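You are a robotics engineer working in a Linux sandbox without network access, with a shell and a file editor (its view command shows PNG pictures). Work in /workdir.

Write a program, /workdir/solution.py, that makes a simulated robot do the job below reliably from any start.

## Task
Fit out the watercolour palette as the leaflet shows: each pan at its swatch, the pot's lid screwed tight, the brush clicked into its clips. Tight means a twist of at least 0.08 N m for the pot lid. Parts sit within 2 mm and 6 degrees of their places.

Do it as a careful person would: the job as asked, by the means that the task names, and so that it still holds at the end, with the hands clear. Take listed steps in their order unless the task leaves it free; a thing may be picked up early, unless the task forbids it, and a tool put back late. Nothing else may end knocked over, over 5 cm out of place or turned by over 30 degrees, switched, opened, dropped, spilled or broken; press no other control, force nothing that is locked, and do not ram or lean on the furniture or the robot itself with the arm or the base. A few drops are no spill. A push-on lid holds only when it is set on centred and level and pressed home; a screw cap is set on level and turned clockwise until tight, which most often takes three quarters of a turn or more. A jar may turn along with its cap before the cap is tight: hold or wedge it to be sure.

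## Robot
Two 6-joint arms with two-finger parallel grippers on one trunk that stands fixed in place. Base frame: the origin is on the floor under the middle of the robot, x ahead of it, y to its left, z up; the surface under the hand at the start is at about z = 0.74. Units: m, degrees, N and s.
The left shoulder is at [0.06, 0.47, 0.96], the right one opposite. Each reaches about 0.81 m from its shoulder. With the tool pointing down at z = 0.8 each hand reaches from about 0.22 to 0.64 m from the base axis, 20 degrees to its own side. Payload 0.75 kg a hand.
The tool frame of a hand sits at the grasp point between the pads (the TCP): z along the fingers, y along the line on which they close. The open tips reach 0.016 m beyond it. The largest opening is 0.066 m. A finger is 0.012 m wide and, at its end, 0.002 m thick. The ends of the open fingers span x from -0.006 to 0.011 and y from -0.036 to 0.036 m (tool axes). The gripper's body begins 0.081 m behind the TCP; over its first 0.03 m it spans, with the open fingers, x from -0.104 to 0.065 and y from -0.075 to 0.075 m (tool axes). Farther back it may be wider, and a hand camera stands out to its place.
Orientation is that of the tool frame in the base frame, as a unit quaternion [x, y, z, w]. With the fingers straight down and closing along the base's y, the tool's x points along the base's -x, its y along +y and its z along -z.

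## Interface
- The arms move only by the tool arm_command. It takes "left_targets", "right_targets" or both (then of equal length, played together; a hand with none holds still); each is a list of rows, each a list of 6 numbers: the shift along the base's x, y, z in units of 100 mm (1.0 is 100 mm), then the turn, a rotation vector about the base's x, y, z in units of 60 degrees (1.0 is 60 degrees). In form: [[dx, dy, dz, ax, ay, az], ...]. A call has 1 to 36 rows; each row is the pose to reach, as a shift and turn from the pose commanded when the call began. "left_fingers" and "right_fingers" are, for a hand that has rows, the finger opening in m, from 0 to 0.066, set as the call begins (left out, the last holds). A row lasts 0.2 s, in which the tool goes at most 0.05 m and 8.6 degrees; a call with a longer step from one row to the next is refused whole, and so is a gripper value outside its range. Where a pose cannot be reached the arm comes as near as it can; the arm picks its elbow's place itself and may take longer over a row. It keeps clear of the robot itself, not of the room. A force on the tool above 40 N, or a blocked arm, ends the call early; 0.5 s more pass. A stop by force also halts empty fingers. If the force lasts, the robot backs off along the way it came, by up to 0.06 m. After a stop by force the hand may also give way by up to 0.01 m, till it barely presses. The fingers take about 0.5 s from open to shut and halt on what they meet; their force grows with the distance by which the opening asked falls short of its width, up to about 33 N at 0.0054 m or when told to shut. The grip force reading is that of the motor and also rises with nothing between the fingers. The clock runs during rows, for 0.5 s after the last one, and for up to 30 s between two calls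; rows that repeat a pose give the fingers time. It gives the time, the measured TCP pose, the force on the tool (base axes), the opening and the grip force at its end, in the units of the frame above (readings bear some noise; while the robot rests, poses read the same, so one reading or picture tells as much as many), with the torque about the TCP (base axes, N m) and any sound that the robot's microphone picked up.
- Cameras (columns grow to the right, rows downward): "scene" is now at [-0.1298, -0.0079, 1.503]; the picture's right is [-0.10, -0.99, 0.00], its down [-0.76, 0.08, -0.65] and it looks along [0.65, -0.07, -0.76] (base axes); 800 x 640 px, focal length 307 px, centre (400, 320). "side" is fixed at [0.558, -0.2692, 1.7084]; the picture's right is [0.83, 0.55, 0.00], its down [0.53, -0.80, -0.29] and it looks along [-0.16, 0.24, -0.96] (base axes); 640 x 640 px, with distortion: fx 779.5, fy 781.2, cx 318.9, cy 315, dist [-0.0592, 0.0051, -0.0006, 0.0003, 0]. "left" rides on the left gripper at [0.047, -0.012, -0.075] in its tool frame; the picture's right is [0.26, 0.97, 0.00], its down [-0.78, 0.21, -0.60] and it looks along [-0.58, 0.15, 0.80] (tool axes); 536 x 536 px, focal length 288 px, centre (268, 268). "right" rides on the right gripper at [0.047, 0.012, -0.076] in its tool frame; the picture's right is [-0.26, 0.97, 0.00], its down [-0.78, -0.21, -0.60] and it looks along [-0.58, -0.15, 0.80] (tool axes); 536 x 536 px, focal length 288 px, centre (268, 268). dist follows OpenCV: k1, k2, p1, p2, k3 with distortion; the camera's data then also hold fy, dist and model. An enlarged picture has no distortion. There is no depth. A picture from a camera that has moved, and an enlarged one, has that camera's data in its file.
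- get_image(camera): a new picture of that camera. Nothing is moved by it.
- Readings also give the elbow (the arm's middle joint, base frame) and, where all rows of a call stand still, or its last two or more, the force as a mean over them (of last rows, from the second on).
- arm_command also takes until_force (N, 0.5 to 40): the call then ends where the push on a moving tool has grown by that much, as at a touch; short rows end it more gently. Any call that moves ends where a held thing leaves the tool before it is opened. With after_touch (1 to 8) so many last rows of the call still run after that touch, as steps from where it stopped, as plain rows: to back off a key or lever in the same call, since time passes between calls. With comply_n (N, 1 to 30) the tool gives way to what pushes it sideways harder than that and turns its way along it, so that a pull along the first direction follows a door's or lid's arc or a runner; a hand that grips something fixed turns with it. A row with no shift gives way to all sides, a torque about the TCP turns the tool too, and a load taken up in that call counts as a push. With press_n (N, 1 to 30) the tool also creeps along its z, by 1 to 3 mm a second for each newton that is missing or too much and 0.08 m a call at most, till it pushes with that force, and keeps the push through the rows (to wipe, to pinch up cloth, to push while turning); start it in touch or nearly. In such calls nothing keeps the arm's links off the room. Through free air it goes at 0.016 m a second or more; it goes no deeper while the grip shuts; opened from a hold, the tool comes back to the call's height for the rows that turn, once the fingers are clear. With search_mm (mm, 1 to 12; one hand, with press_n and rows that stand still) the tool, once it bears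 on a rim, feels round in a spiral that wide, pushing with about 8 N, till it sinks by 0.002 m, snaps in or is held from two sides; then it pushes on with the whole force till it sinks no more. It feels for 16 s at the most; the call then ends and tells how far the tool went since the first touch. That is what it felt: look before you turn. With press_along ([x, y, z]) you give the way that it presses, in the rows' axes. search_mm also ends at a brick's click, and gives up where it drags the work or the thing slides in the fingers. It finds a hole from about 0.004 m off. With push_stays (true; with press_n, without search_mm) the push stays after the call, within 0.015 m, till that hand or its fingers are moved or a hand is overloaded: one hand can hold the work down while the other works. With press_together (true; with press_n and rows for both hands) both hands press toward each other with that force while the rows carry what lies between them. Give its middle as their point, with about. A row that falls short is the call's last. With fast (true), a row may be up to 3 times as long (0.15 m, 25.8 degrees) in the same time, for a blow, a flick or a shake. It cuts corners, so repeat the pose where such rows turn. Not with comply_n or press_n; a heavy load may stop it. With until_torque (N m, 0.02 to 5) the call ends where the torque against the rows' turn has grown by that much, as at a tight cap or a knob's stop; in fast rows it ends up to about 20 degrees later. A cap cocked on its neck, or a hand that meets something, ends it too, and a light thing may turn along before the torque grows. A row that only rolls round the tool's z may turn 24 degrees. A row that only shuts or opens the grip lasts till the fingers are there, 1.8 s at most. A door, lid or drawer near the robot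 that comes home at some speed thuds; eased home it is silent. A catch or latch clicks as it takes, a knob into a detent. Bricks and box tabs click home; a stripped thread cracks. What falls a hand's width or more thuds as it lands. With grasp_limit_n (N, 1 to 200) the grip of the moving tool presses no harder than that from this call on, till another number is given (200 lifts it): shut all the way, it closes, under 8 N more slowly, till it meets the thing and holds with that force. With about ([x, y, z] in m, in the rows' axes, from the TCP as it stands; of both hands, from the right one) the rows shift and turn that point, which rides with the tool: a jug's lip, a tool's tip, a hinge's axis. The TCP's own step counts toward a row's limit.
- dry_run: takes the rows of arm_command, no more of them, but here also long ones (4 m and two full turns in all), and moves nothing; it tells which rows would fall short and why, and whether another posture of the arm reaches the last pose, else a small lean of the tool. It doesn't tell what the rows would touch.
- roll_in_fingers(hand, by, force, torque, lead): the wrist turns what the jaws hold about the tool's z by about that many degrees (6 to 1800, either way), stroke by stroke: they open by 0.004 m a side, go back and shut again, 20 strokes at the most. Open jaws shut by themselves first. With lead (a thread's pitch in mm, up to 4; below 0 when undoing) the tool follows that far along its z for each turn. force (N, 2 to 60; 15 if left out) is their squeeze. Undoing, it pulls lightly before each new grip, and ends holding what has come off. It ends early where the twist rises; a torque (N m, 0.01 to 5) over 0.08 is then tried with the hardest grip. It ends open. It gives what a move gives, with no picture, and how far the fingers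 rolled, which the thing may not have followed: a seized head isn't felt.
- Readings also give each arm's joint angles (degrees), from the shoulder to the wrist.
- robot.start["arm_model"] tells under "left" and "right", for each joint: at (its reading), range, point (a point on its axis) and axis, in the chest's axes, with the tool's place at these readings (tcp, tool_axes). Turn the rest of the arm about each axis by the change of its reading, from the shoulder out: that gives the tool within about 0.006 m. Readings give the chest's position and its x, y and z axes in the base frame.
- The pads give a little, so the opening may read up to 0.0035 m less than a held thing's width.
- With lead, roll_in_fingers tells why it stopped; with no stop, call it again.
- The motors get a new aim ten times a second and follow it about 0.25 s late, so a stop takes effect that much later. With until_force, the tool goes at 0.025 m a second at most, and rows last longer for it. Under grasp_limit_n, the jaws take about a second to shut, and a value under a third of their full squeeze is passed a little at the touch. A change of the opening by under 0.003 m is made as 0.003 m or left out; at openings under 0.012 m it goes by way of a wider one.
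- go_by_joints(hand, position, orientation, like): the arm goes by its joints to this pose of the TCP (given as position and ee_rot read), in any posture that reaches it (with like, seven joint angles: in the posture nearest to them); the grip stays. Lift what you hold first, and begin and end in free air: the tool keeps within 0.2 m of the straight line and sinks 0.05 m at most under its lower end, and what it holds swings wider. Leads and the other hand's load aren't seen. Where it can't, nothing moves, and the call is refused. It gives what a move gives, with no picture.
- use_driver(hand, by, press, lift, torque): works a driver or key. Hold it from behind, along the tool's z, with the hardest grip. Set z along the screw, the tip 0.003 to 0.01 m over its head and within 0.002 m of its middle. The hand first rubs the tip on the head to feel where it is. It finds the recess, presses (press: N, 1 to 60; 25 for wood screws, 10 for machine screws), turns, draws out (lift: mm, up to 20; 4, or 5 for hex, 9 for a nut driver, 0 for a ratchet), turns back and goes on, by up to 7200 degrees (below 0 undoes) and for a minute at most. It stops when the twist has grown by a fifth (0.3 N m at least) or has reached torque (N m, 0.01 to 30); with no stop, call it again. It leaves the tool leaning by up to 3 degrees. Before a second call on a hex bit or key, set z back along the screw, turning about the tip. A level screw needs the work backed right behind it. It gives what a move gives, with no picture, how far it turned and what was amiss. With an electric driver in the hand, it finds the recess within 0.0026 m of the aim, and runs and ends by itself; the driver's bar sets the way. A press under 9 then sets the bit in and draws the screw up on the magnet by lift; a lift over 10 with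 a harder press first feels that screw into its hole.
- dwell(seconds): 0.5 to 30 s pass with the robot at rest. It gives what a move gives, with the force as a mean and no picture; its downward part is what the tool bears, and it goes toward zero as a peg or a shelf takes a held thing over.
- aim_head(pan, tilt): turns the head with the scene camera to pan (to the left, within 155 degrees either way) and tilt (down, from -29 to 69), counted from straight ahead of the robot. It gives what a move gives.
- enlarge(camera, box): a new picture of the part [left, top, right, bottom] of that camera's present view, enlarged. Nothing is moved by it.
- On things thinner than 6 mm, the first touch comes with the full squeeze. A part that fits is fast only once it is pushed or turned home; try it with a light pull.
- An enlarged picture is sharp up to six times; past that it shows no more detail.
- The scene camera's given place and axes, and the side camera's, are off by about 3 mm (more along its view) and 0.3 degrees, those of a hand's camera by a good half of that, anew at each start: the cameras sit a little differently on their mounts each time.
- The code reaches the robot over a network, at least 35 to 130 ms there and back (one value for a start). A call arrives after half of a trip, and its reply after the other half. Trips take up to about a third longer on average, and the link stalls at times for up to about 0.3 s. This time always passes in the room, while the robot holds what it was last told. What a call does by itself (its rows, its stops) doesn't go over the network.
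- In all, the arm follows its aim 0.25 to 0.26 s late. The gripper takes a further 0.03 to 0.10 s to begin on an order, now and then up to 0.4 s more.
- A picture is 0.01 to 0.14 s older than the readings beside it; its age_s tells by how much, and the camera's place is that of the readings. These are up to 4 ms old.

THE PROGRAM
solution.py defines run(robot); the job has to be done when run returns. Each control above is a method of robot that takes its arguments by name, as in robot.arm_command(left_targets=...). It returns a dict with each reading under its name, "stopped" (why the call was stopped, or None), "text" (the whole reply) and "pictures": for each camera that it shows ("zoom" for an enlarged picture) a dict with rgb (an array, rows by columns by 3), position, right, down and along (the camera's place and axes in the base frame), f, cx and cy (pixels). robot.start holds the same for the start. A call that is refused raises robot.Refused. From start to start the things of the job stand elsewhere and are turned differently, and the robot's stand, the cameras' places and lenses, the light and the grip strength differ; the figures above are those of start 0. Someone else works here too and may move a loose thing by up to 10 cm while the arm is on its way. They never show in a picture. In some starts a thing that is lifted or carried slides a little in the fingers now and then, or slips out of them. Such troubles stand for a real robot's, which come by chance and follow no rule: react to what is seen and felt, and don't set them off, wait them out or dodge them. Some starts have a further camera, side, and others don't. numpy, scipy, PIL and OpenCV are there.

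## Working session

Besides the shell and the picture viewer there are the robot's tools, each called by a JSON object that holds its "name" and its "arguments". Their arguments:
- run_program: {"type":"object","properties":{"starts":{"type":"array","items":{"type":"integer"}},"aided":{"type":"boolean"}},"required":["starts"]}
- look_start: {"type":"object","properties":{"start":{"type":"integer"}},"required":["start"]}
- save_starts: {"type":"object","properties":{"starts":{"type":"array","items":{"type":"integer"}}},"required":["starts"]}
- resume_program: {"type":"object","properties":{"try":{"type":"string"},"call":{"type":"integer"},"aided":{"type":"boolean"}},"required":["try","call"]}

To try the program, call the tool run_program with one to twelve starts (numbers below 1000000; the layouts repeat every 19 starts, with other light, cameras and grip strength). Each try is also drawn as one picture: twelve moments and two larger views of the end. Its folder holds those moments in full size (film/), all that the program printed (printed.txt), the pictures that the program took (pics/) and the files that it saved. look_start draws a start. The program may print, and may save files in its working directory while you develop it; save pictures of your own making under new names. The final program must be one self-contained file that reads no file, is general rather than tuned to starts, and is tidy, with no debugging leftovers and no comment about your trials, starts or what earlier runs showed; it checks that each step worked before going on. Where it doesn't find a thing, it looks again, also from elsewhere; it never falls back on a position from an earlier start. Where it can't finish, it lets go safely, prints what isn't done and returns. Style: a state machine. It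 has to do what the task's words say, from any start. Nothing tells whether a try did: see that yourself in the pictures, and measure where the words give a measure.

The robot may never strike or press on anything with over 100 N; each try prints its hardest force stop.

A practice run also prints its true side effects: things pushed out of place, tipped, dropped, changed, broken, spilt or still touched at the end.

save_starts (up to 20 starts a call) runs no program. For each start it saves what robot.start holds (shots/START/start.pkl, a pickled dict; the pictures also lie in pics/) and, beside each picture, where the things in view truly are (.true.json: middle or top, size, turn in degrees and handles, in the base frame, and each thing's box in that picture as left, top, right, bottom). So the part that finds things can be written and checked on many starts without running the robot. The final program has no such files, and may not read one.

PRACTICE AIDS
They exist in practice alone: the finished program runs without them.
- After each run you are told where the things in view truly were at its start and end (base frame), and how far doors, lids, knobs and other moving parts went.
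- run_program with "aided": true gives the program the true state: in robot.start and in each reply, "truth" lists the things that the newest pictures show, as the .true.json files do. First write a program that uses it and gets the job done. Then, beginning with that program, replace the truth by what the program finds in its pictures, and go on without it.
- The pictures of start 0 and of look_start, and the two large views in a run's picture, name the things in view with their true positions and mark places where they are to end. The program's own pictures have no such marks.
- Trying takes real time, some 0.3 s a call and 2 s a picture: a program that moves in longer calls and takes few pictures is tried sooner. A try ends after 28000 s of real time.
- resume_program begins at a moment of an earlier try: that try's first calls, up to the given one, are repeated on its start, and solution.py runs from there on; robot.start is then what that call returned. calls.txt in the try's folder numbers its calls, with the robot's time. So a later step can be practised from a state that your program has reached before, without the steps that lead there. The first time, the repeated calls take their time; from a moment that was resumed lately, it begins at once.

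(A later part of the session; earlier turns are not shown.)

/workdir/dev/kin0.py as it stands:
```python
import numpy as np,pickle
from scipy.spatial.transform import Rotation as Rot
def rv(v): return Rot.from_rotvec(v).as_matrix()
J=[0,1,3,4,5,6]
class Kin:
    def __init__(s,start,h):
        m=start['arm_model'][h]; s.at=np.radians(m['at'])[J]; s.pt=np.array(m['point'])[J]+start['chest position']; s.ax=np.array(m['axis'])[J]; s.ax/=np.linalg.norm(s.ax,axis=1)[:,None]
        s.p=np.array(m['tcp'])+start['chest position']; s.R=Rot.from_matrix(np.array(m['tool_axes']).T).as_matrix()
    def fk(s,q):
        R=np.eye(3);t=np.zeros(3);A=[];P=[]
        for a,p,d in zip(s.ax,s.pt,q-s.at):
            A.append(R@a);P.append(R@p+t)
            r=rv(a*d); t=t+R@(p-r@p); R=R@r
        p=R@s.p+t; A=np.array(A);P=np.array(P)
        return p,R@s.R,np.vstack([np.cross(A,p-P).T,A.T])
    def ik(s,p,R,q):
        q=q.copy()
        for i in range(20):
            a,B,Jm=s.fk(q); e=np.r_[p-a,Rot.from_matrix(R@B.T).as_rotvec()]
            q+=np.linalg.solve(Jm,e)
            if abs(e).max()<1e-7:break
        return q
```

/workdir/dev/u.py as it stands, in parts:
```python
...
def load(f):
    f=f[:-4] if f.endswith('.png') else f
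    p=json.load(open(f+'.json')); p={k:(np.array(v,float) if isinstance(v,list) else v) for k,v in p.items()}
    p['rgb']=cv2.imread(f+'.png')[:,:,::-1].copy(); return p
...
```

View /workdir/v/a.png

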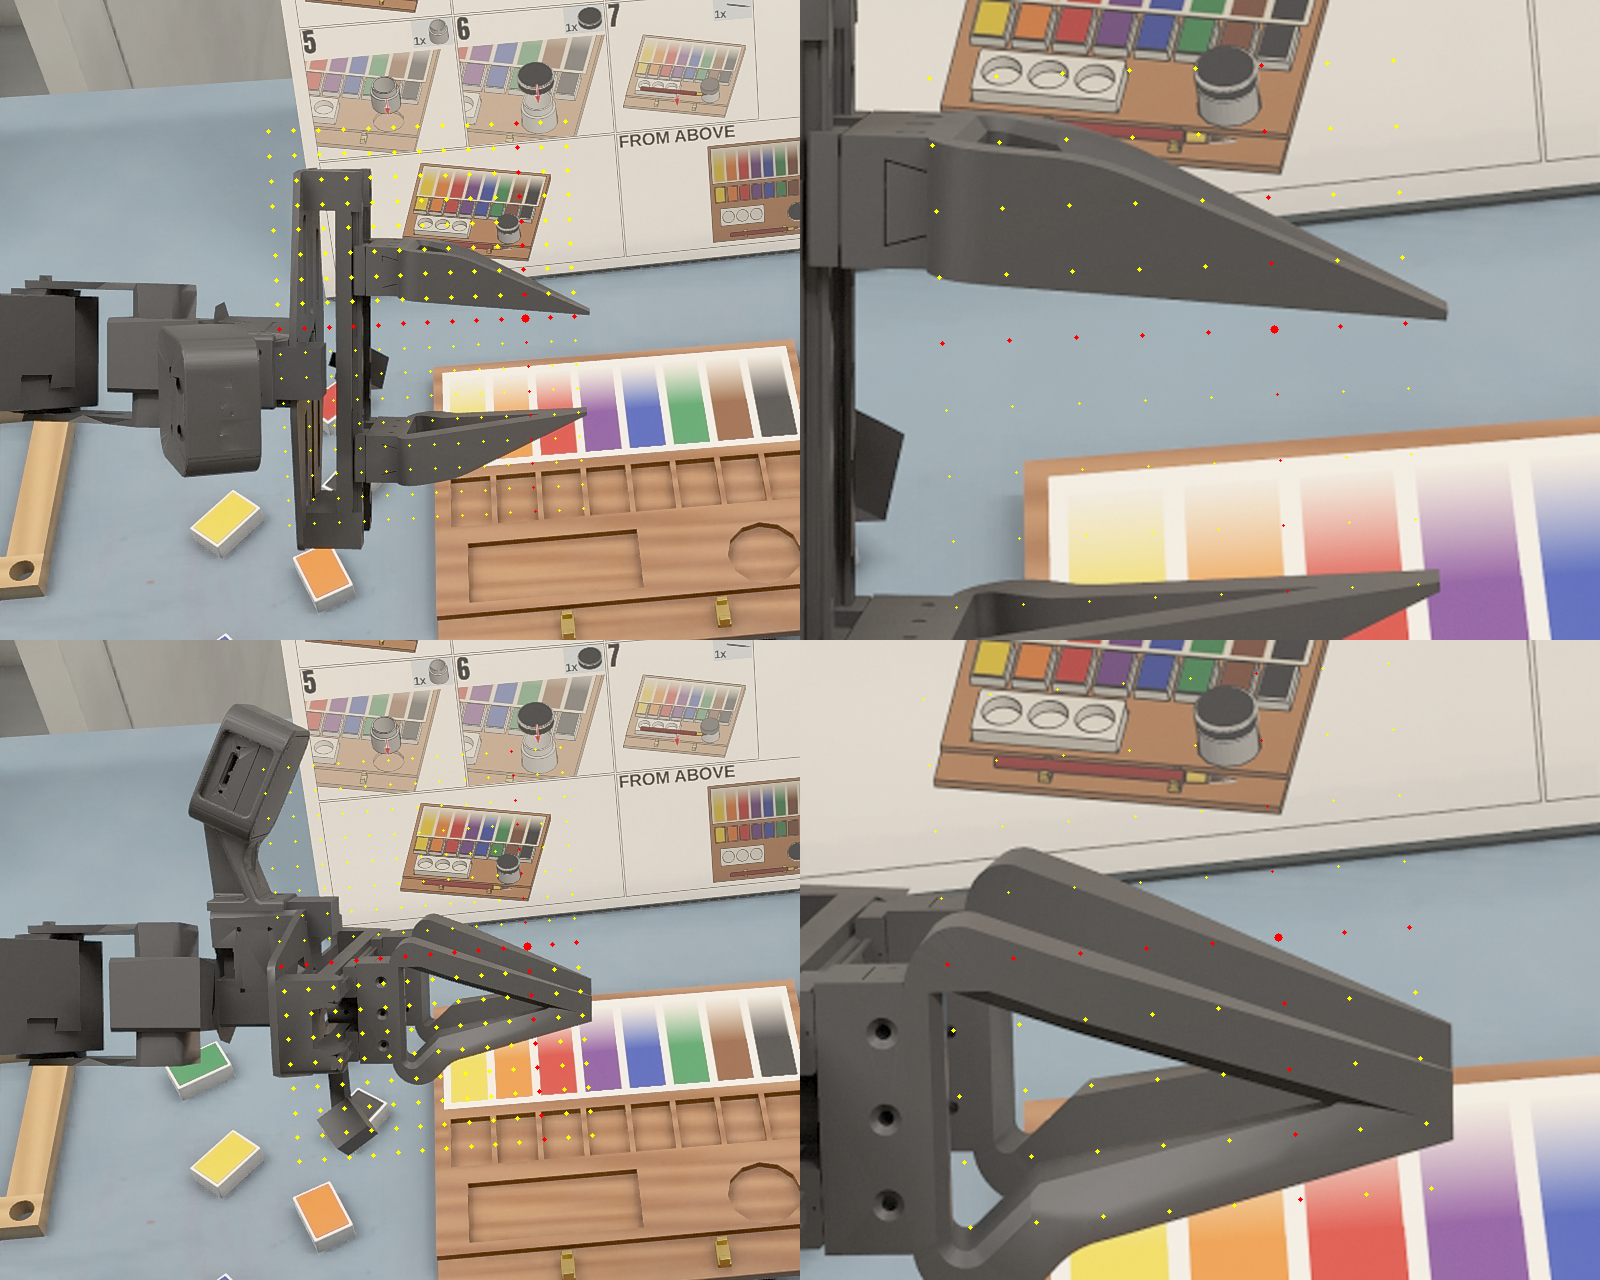

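View /workdir/v/b.png

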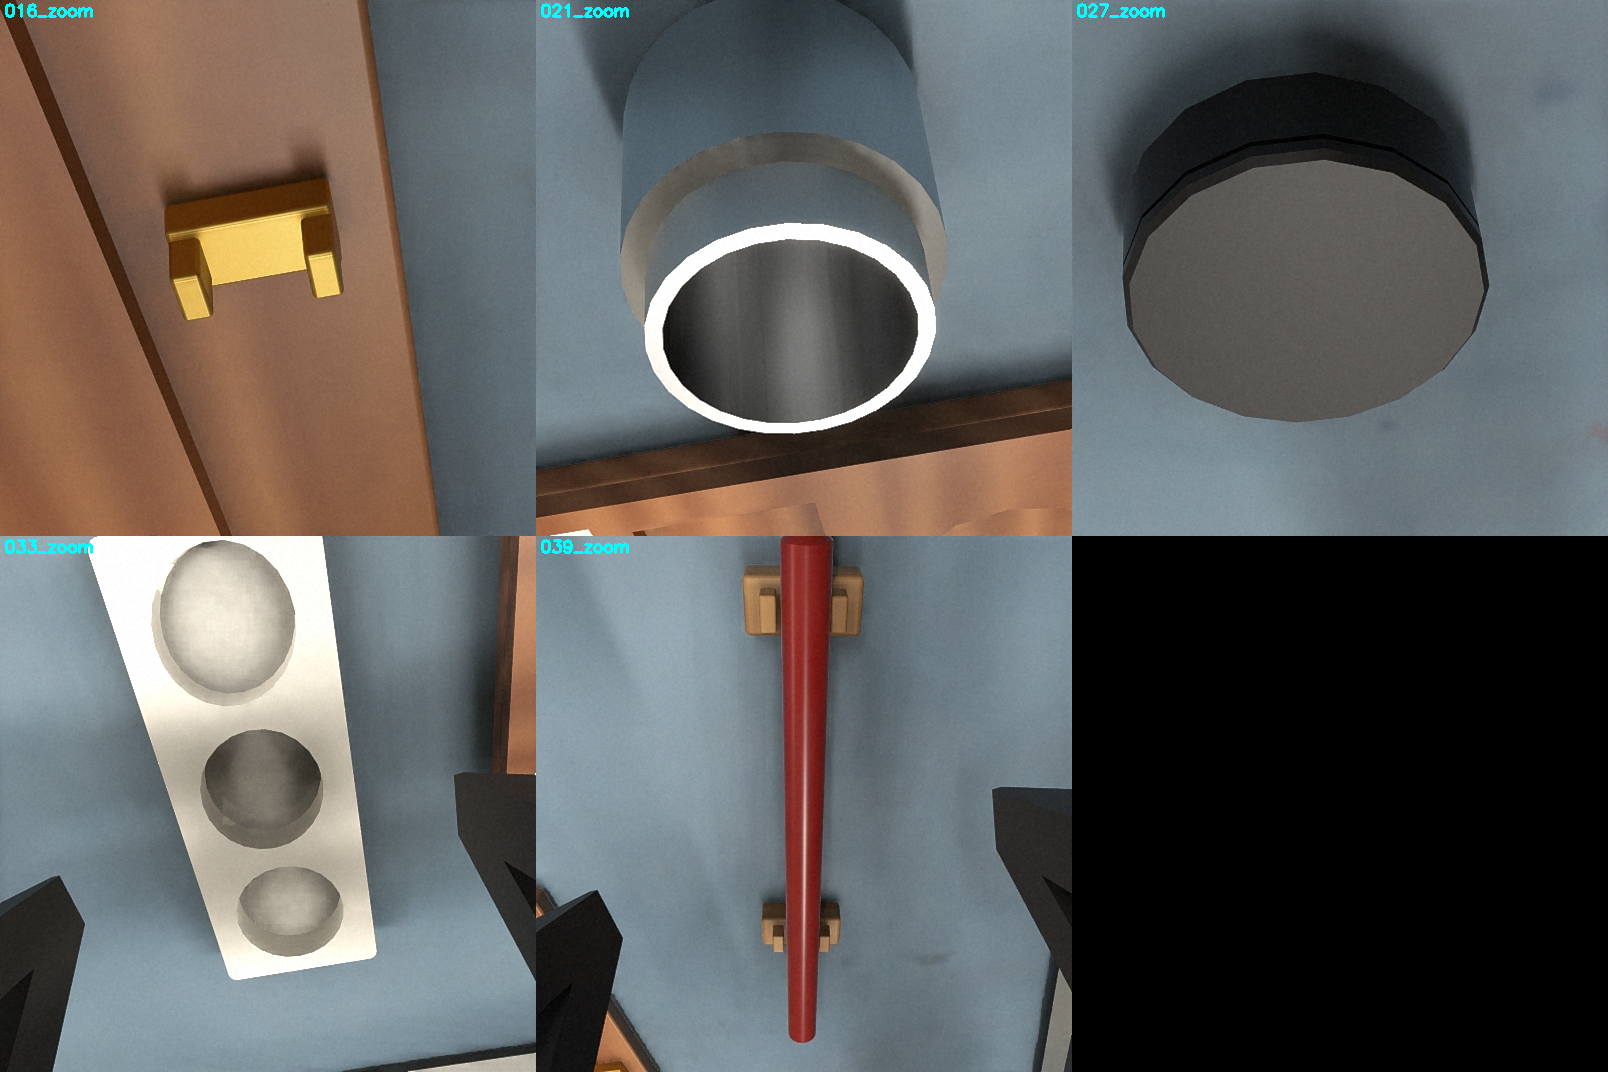

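```bash
cd /workdir/dev; cat > j2.py <<'E'
from kin0 import *
import glob
np.set_printoptions(precision=2,suppress=True,linewidth=200)
def data(run,h):
    s=int(run.split('start')[1]);st=pickle.load(open(f'../shots/{s}/start.pkl','rb'));k=Kin(st,h)
    L=pickle.load(open(f'{run}/log.pkl','rb'));out=[]
    for e in L:
        if e['name']!='arm_command' or h+'_targets' not in e['args']:continue
        r=e['res'];q=np.radians(r[h+'_joint angles'])[J]
        if q[4]<0.2:continue
        qr=k.ik(np.array(r[h+'_position']),Rot.from_quat(r[h+'_ee_rot']).as_matrix(),q)
        pc,Rc=e['cmd'][h];qc=k.ik(pc,Rc,q);p,R,Jm=k.fk(qr)
        tau=-Jm.T@np.r_[r[h+'_wrist_force'],r[h+'_ft_torque']]
        Ji=np.linalg.inv(Jm)
        out.append(dict(q=qr,e=qc-qr,tau=tau,J=Jm,R=R,p=p,Ji=Ji,k=k,st=st))
    return out
def grav(d):
    # lever arms: tool point, wrist, elbow
    k=d['k'];q=d['q'];Jm=d['J'];p=d['p'];R=d['R']
    def lev(pt,n):
        v=Jm[:3]+np.cross(Jm[3:].T,pt-p).T;v=v[2].copy();v[n:]=0;return v
    w=p-R[:,2]*.2
    sh=k.pt[1];Jz=Jm[2]
    return np.stack([lev(w,3),lev(w,2)-np.r_[0,1,0,0,0,0]*lev(w,3)[2]*np.sign(Jm[3:,1]@Jm[3:,2]),lev(p,6)-lev(w,6),lev(p+R[:,0]*.1,6)-lev(p,6)],1)
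if __name__=='__main__':
  for run in sorted(glob.glob('../runs/00[345]_*')):
    for h in('left','right'):
        D=data(run,h)
        if len(D)<8:continue
        E=np.degrees([d['e'] for d in D]);T=np.array([d['tau'] for d in D])
        print(run[8:],h,len(D),'tau max',np.percentile(abs(T),85,axis=0),'err lo',np.percentile(E,10,axis=0),'hi',np.percentile(E,90,axis=0),'q0',D[0]['st'][h+'_ee_rot'])
  D=data('../runs/003_start0','right')[11:]
  E=np.degrees([d['e'] for d in D]);T=np.array([d['tau'] for d in D])
  for j in range(6):
    a=np.polyfit(E[:,j],T[:,j],1);print(j,'kp Nm/deg',a,'res',np.std(T[:,j]-np.polyval(a,E[:,j])),np.corrcoef(E[:,j],T[:,j])[0,1])
E
python3 j2.py
```

```text
003_start0 right 111 tau max [0.38 1.59 3.03 0.17 2.12 0.04] err lo [-0.17 -0.86 -1.42 -0.06  0.07 -0.25] hi [ 0.22  0.68 -0.36  0.06  0.73  0.19] q0 [-0.002, 1.0, -0.005, -0.006]
004_start0 left 10 tau max [0.23 1.45 2.82 0.13 1.67 0.04] err lo [-0.04 -0.72 -1.94 -1.32 -1.14  0.08] hi [0.54 0.97 1.02 0.11 1.33 1.27] q0 [0.002, 1.0, 0.007, -0.005]
004_start0 right 19 tau max [0.27 1.76 2.63 0.17 1.62 0.05] err lo [-0.39 -0.73 -1.3  -1.13 -1.35 -0.78] hi [0.59 1.09 0.24 0.51 0.67 1.11] q0 [-0.002, 1.0, -0.005, -0.006]
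004_start11 left 10 tau max [0.37 1.85 3.09 0.15 2.3  0.03] err lo [ 0.06 -1.01 -1.61 -1.19 -2.28  0.15] hi [ 0.65  0.77  1.61 -0.17  0.96  0.69] q0 [0.003, 1.0, 0.008, -0.004]
004_start11 right 19 tau max [0.2  1.13 2.12 0.13 1.28 0.06] err lo [-0.54 -0.47 -1.43 -1.14 -0.8  -1.02] hi [1.52 1.19 0.42 0.85 0.52 2.15] q0 [-0.001, 1.0, -0.001, -0.007]
004_start8 left 10 tau max [0.24 1.8  2.65 0.11 1.87 0.05] err lo [-0.55 -0.11 -2.23 -1.27 -2.05 -1.1 ] hi [0.66 1.34 0.86 1.13 0.94 0.77] q0 [0.003, 1.0, 0.009, -0.004]
004_start8 right 19 tau max [0.26 1.43 2.34 0.11 1.37 0.07] err lo [ 0.05 -0.65 -1.02 -1.14 -0.86 -0.25] hi [ 0.7   0.78  0.4  -0.07  0.25  1.17] q0 [-0.001, 1.0, -0.003, -0.006]
005_start1 left 10 tau max [0.21 1.14 2.01 0.14 1.41 0.04] err lo [ 0.08 -0.62 -1.9  -1.42 -2.03  0.15] hi [0.71 1.03 0.97 0.18 0.89 1.14] q0 [0.002, 1.0, 0.006, -0.005]
005_start1 right 19 tau max [0.3  1.6  2.2  0.16 1.34 0.05] err lo [-0.88 -1.13 -1.08 -0.94 -1.16 -1.62] hi [0.28 0.68 0.31 1.11 0.38 0.72] q0 [-0.001, 1.0, -0.005, -0.005]
005_start13 left 10 tau max [0.28 1.62 2.45 0.13 1.69 0.04] err lo [-0.21 -0.78 -1.34 -0.95 -1.37 -0.58] hi [0.83 0.75 0.84 0.67 0.58 0.9 ] q0 [0.003, 1.0, 0.005, -0.005]
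005_start13 right 19 tau max [0.34 1.4  2.53 0.17 1.5  0.05] err lo [-0.15 -0.82 -1.06 -1.19 -1.32 -0.5 ] hi [0.64 0.95 0.78 0.94 0.65 1.17] q0 [-0.002, 1.0, -0.005, -0.005]
005_start16 left 10 tau max [0.29 1.4  2.73 0.17 1.66 0.03] err lo [-0.61 -0.47 -1.06 -1.08 -1.72 -1.04] hi [0.73 1.09 1.32 1.05 0.41 0.99] q0 [0.002, 1.0, 0.007, -0.005]
005_start16 right 19 tau max [0.23 1.67 2.65 0.13 1.64 0.05] err lo [-0.37 -0.82 -1.54 -0.94 -0.9  -0.99] hi [ 0.63  0.98 -0.18  0.84  0.62  0.86] q0 [-0.002, 1.0, -0.003, -0.007]
005_start3 left 10 tau max [0.25 1.23 2.15 0.12 1.45 0.03] err lo [-0.08 -0.52 -1.36 -1.46 -1.94 -0.03] hi [0.75 0.97 1.05 0.16 0.36 1.26] q0 [0.003, 1.0, 0.007, -0.005]
005_start3 right 19 tau max [0.27 1.31 2.28 0.08 1.29 0.04] err lo [-0.35 -1.09 -1.23 -0.8  -0.7  -0.59] hi [0.47 0.71 0.15 0.86 0.54 0.61] q0 [-0.002, 1.0, -0.003, -0.004]
005_start4 left 10 tau max [0.27 1.65 2.89 0.18 1.86 0.03] err lo [ 0.07 -0.52 -2.19 -1.21 -2.02  0.32] hi [ 0.84  1.2   0.89 -0.06  1.34  1.04] q0 [0.002, 1.0, 0.009, -0.004]
005_start4 right 19 tau max [0.38 1.33 2.13 0.22 1.26 0.06] err lo [-0.6  -1.07 -1.21 -1.17 -2.86 -1.9 ] hi [0.74 1.05 1.48 1.48 0.36 1.4 ] q0 [-0.001, 1.0, -0.003, -0.005]
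005_start7 left 10 tau max [0.33 1.27 1.85 0.13 1.42 0.04] err lo [-0.6  -0.88 -1.11 -1.04 -1.5  -1.05] hi [0.45 0.73 1.17 1.49 0.44 0.69] q0 [0.001, 1.0, 0.005, -0.006]
005_start7 right 19 tau max [0.32 1.69 2.49 0.11 1.6  0.04] err lo [-0.34 -1.32 -0.95 -0.89 -1.58 -1.39] hi [0.32 0.72 0.81 1.52 0.55 0.78] q0 [-0.001, 1.0, -0.004, -0.007]
0 kp Nm/deg [ 0.55 -0.  ] res 0.2607508360018907 0.2599517568343701
1 kp Nm/deg [ 0.19 -0.4 ] res 0.9896099509727111 0.10103348558302437
2 kp Nm/deg [4.32 3.94] res 1.0521151429647995 0.8635424298418467
3 kp Nm/deg [-0.33  0.  ] res 0.10678794836388457 -0.15098690533787235
4 kp Nm/deg [-3.22  1.54] res 0.9695667337552256 -0.6140619162833751
5 kp Nm/deg [0.05 0.01] res 0.022053869242328616 0.33822072857685076
```

```bash
cd /workdir/dev; cat > j3.py <<'E'
from kin0 import *
import glob
from scipy.optimize import least_squares
np.set_printoptions(precision=2,suppress=True,linewidth=200)
from j2 import grav
def data(run,h):
    s=int(run.split('start')[1]);st=pickle.load(open(f'../shots/{s}/start.pkl','rb'));k=Kin(st,h)
    L=pickle.load(open(f'{run}/log.pkl','rb'));out=[]
    p0,R0=np.array(st[h+'_position']),Rot.from_quat(st[h+'_ee_rot']).as_matrix();qc=k.at.copy()
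    for e in L:
        if e['name']!='arm_command' or h+'_targets' not in e['args']:continue
        r=e['res'];q=np.radians(r[h+'_joint angles'])[J]
        qr=k.ik(np.array(r[h+'_position']),Rot.from_quat(r[h+'_ee_rot']).as_matrix(),q)
        path=[]
        for row in np.array(e['args'][h+'_targets']):
            qc=k.ik(p0+row[:3]/10,rv(np.radians(row[3:]*60))@R0,qc);path.append(qc)
        p0,R0=e['cmd'][h];p,R,Jm=k.fk(qr)
        d=dict(q=qr,e=qc-qr,J=Jm,R=R,p=p,Ji=np.linalg.inv(Jm),k=k,path=np.array(path),F=r[h+'_wrist_force'],M=r[h+'_ft_torque']);d['G']=grav(d);out.append(d)
    return out,st
def pred(x,D):
    w=np.radians(x[:6]);q=D[0]['k'].at.copy();o=[]
    for d in D:
        for c in d['path']:q=np.clip(q,c-w,c+w)
        G=d['G'];g=np.zeros(6);g[1]=x[6]*G[1,0]+x[7]*G[1,2];g[2]=x[8]*G[2,0]+x[9]*G[2,2];g[3:]=x[10]*G[3:,2]+x[11]*G[3:,3]
        o.append(np.degrees(c-q)+g-np.degrees(d['Ji']@np.r_[x[12:15]/1000,d['R']@np.radians(x[15:18])]))
    return np.array(o)
for run in sorted(glob.glob('../runs/00[345]_*'))[:7]:
    for h in('left','right'):
        D,st=data(run,h)
        if len(D)<15:continue
        E=np.degrees([d['e'] for d in D]);x0=np.r_[.2,.8,.5,.3,.3,.2,np.zeros(12)]
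        s=least_squares(lambda x:np.r_[(pred(x,D)-E).ravel(),(x-x0)*.02],x0,loss='soft_l1',f_scale=.2)
        x=s.x;print(run[8:],h,'w',x[:6],'g',x[6:12],'p',x[12:15],'r',x[15:],'res',np.std(pred(x,D)-E,0),np.degrees(Rot.from_matrix(D[0]['k'].R.T@np.diag([-1,1,-1])).as_rotvec()))
D,st=data('../runs/003_start0','right');D=D[11:]
E=np.degrees([d['e'] for d in D]);F=np.array([d['F']+d['M'] for d in D])
A=np.c_[E[:,[0,1,2,4]],np.ones(len(E))];c=np.linalg.lstsq(A,F,rcond=None)[0];print(c.T,np.std(A@c-F,0));print(D[50]['J'])
E
python3 j3.py
```

```text
003_start0 right w [0.12 0.77 0.46 0.01 0.21 0.14] g [ 2.66 -5.74  0.9   1.84  2.92 -1.04] p [0.34 0.57 8.39] r [-0.79 -0.83  0.  ] res [0.08 0.11 0.13 0.07 0.13 0.11] [-0.59 -0.75  0.21]
004_start0 right w [0.11 0.55 0.42 0.14 0.29 0.35] g [ 1.83 -7.97  2.16  4.47  0.67 -0.25] p [0.79 1.61 7.09] r [-0.73 -0.82 -0.13] res [0.11 0.25 0.19 0.11 0.23 0.21] [-0.59 -0.75  0.21]
004_start11 right w [0.28 0.57 0.59 0.24 0.21 0.3 ] g [ 2.23  2.79  1.34 -7.9   8.93 -1.98] p [ 1.49 -0.68  5.54] r [-0.08 -1.13  0.08] res [0.22 0.2  0.26 0.14 0.31 0.41] [-0.12 -0.77  0.11]
004_start8 right w [ 0.12  0.55  0.48 -0.13  0.2   0.13] g [ 2.32 -2.35  0.99 -0.96 -1.74  0.62] p [ 0.31 -0.07  4.28] r [-0.4  -0.77  0.14] res [0.2  0.17 0.24 0.21 0.28 0.3 ] [-0.27 -0.74  0.07]
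005_start1 right w [ 0.12  0.64  0.28 -0.05  0.19  0.33] g [ 1.7  -6.47  2.27  3.06  4.04 -2.81] p [1.2  1.23 5.12] r [-0.6  -0.98 -0.05] res [0.15 0.31 0.25 0.17 0.18 0.14] [-0.56 -0.62  0.11]
005_start13 right w [0.14 0.68 0.45 0.32 0.25 0.23] g [ 2.63  0.13  0.29 -2.02  3.82 -1.48] p [1.   0.29 6.67] r [-0.66 -0.93  0.07] res [0.13 0.24 0.27 0.21 0.21 0.34] [-0.58 -0.56  0.2 ]
005_start16 right w [0.08 0.69 0.45 0.31 0.25 0.15] g [ 1.91  0.82  1.97 -4.34  5.79  1.07] p [ 0.   -0.46  5.02] r [-0.46 -0.72  0.12] res [0.14 0.2  0.14 0.14 0.17 0.18] [-0.42 -0.82  0.15]
[[ 0.95 -4.86  9.31  4.01  7.15]
 [-0.69 -5.15 10.95  5.75  7.95]
 [-0.38  2.95  2.83  0.04  1.59]
 [ 0.02  0.03 -0.14  0.3  -0.24]
 [ 0.   -0.02  0.14 -0.28  0.24]
 [ 0.05 -0.   -0.01 -0.02  0.  ]] [1.56 1.72 0.61 0.08 0.06 0.02]
[[-0.37 -0.08 -0.22 -0.13 -0.14 -0.  ]
 [ 0.34 -0.09 -0.24  0.12 -0.15 -0.  ]
 [ 0.   -0.5  -0.27  0.    0.    0.  ]
 [ 0.   -0.73 -0.73  0.62 -0.73 -0.01]
 [ 0.    0.68  0.68  0.67  0.68 -0.01]
 [ 1.    0.    0.   -0.41  0.   -1.  ]]
```

```bash
cd /workdir; ls; ls dev runs; cat dev/base.py; cat dev/u.py; cat dev/kin0.py
```

```text
dev
lay.py
pics
runs
shots
solution.py
start0
v
dev:
base.py
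cal.py
e1.py
e2.py
e3.py
f1.py
f2.py
f3.py
g1.py
g2.pkl
g2.py
g3.py
g4.py
j1.py
j2.py
j3.py
kin0.py
mont.py
u.py

runs:
002_start0
003_start0
004_start0
004_start11
004_start8
005_start1
005_start13
005_start16
005_start3
005_start4
005_start7
006_start0
import numpy as np, cv2, time, pickle
from scipy.spatial.transform import Rotation as Rot
def rv(v): return Rot.from_rotvec(v).as_matrix()
def logr(R): return Rot.from_matrix(R).as_rotvec()
DOWN=np.diag([-1.,1,-1])
def Rz(d): return rv([0,0,np.radians(d)])
def Ry(d): return rv([0,np.radians(d),0])
def Rx(d): return rv([np.radians(d),0,0])
class Bot:
    def __init__(s,robot):
        s.r=robot; s.last=robot.start; s.log=[]; s.n=0
        s.cmd={h:s.read(h) for h in('left','right')}
    def read(s,h):
        return np.array(s.last[h+'_position'],float),Rot.from_quat(s.last[h+'_ee_rot']).as_matrix()
    def call(s,name,**k):
        r=getattr(s.r,name)(**k); s.n+=1
        if 'left_position' in r: s.last=r
        s.log.append(dict(n=s.n,name=name,args=k,cmd=dict(s.cmd),res={a:b for a,b in r.items() if a!='pictures'},cams={c:{a:b for a,b in p.items() if a!='rgb'} for c,p in r.get('pictures',{}).items()}))
        return r
    def move(s,h,p=None,R=None,n=None,hold=0,step=0.03,fing=None,**k):
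        p0,R0=s.cmd[h]
        p=p0 if p is None else np.array(p,float); R=R0 if R is None else R
        w=logr(R@R0.T); d=p-p0
        n=n or int(max(1,np.ceil(np.linalg.norm(d)/step),np.ceil(np.degrees(np.linalg.norm(w))/8)))
        rows=[list(d*(i+1)/n*10)+list(np.degrees(w)*(i+1)/n/60) for i in range(n)]
        rows+=[rows[-1]]*hold
        s.cmd[h]=(p,R)
        k[h+'_targets']=[[float(x) for x in r] for r in rows]
        if fing is not None:k[h+'_fingers']=fing
        return s.call('arm_command',**k)
    def save(s): pickle.dump(s.log,open('log.pkl','wb'))
import json,numpy as np,cv2,pickle,glob
from scipy.spatial.transform import Rotation as Rot
def load(f):
    f=f[:-4] if f.endswith('.png') else f
    p=json.load(open(f+'.json')); p={k:(np.array(v,float) if isinstance(v,list) else v) for k,v in p.items()}
    p['rgb']=cv2.imread(f+'.png')[:,:,::-1].copy(); return p
def proj(p,P):
    d=np.array(P,float)-p['position']; z=d@p['along']
    return np.stack([p['cx']+p['f']*(d@p['right'])/z, p['cy']+p['f']*(d@p['down'])/z],-1)
def hit(p,uv,z):
    uv=np.array(uv,float); d=p['along']+((uv[...,0:1]-p['cx'])*p['right']+(uv[...,1:2]-p['cy'])*p['down'])/p['f']
    return p['position']+d*((z-p['position'][2])/d[...,2:3])
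def rect(p,c,yaw,z,w,h,res):
    a=np.radians(yaw); ex=np.array([np.cos(a),np.sin(a),0]); ey=np.array([-np.sin(a),np.cos(a),0])
    X,Y=np.meshgrid(np.arange(-w/2,w/2,res),np.arange(h/2,-h/2,-res))
    P=np.array([c[0],c[1],z])+X[...,None]*ex+Y[...,None]*ey
    uv=(proj(p,P)-0.5).astype(np.float32)
    return cv2.remap(p['rgb'],uv[...,0],uv[...,1],cv2.INTER_CUBIC)
def save(f,i): cv2.imwrite(f,np.ascontiguousarray(i[:,:,::-1]))
import numpy as np,pickle
from scipy.spatial.transform import Rotation as Rot
def rv(v): return Rot.from_rotvec(v).as_matrix()
J=[0,1,3,4,5,6]
class Kin:
    def __init__(s,start,h):
        m=start['arm_model'][h]; s.at=np.radians(m['at'])[J]; s.pt=np.array(m['point'])[J]+start['chest position']; s.ax=np.array(m['axis'])[J]; s.ax/=np.linalg.norm(s.ax,axis=1)[:,None]
        s.p=np.array(m['tcp'])+start['chest position']; s.R=Rot.from_matrix(np.array(m['tool_axes']).T).as_matrix()
    def fk(s,q):
        R=np.eye(3);t=np.zeros(3);A=[];P=[]
        for a,p,d in zip(s.ax,s.pt,q-s.at):
            A.append(R@a);P.append(R@p+t)
            r=rv(a*d); t=t+R@(p-r@p); R=R@r
        p=R@s.p+t; A=np.array(A);P=np.array(P)
        return p,R@s.R,np.vstack([np.cross(A,p-P).T,A.T])
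    def ik(s,p,R,q):
        q=q.copy()
        for i in range(20):
            a,B,Jm=s.fk(q); e=np.r_[p-a,Rot.from_matrix(R@B.T).as_rotvec()]
            q+=np.linalg.solve(Jm,e)
            if abs(e).max()<1e-7:break
        return q
```

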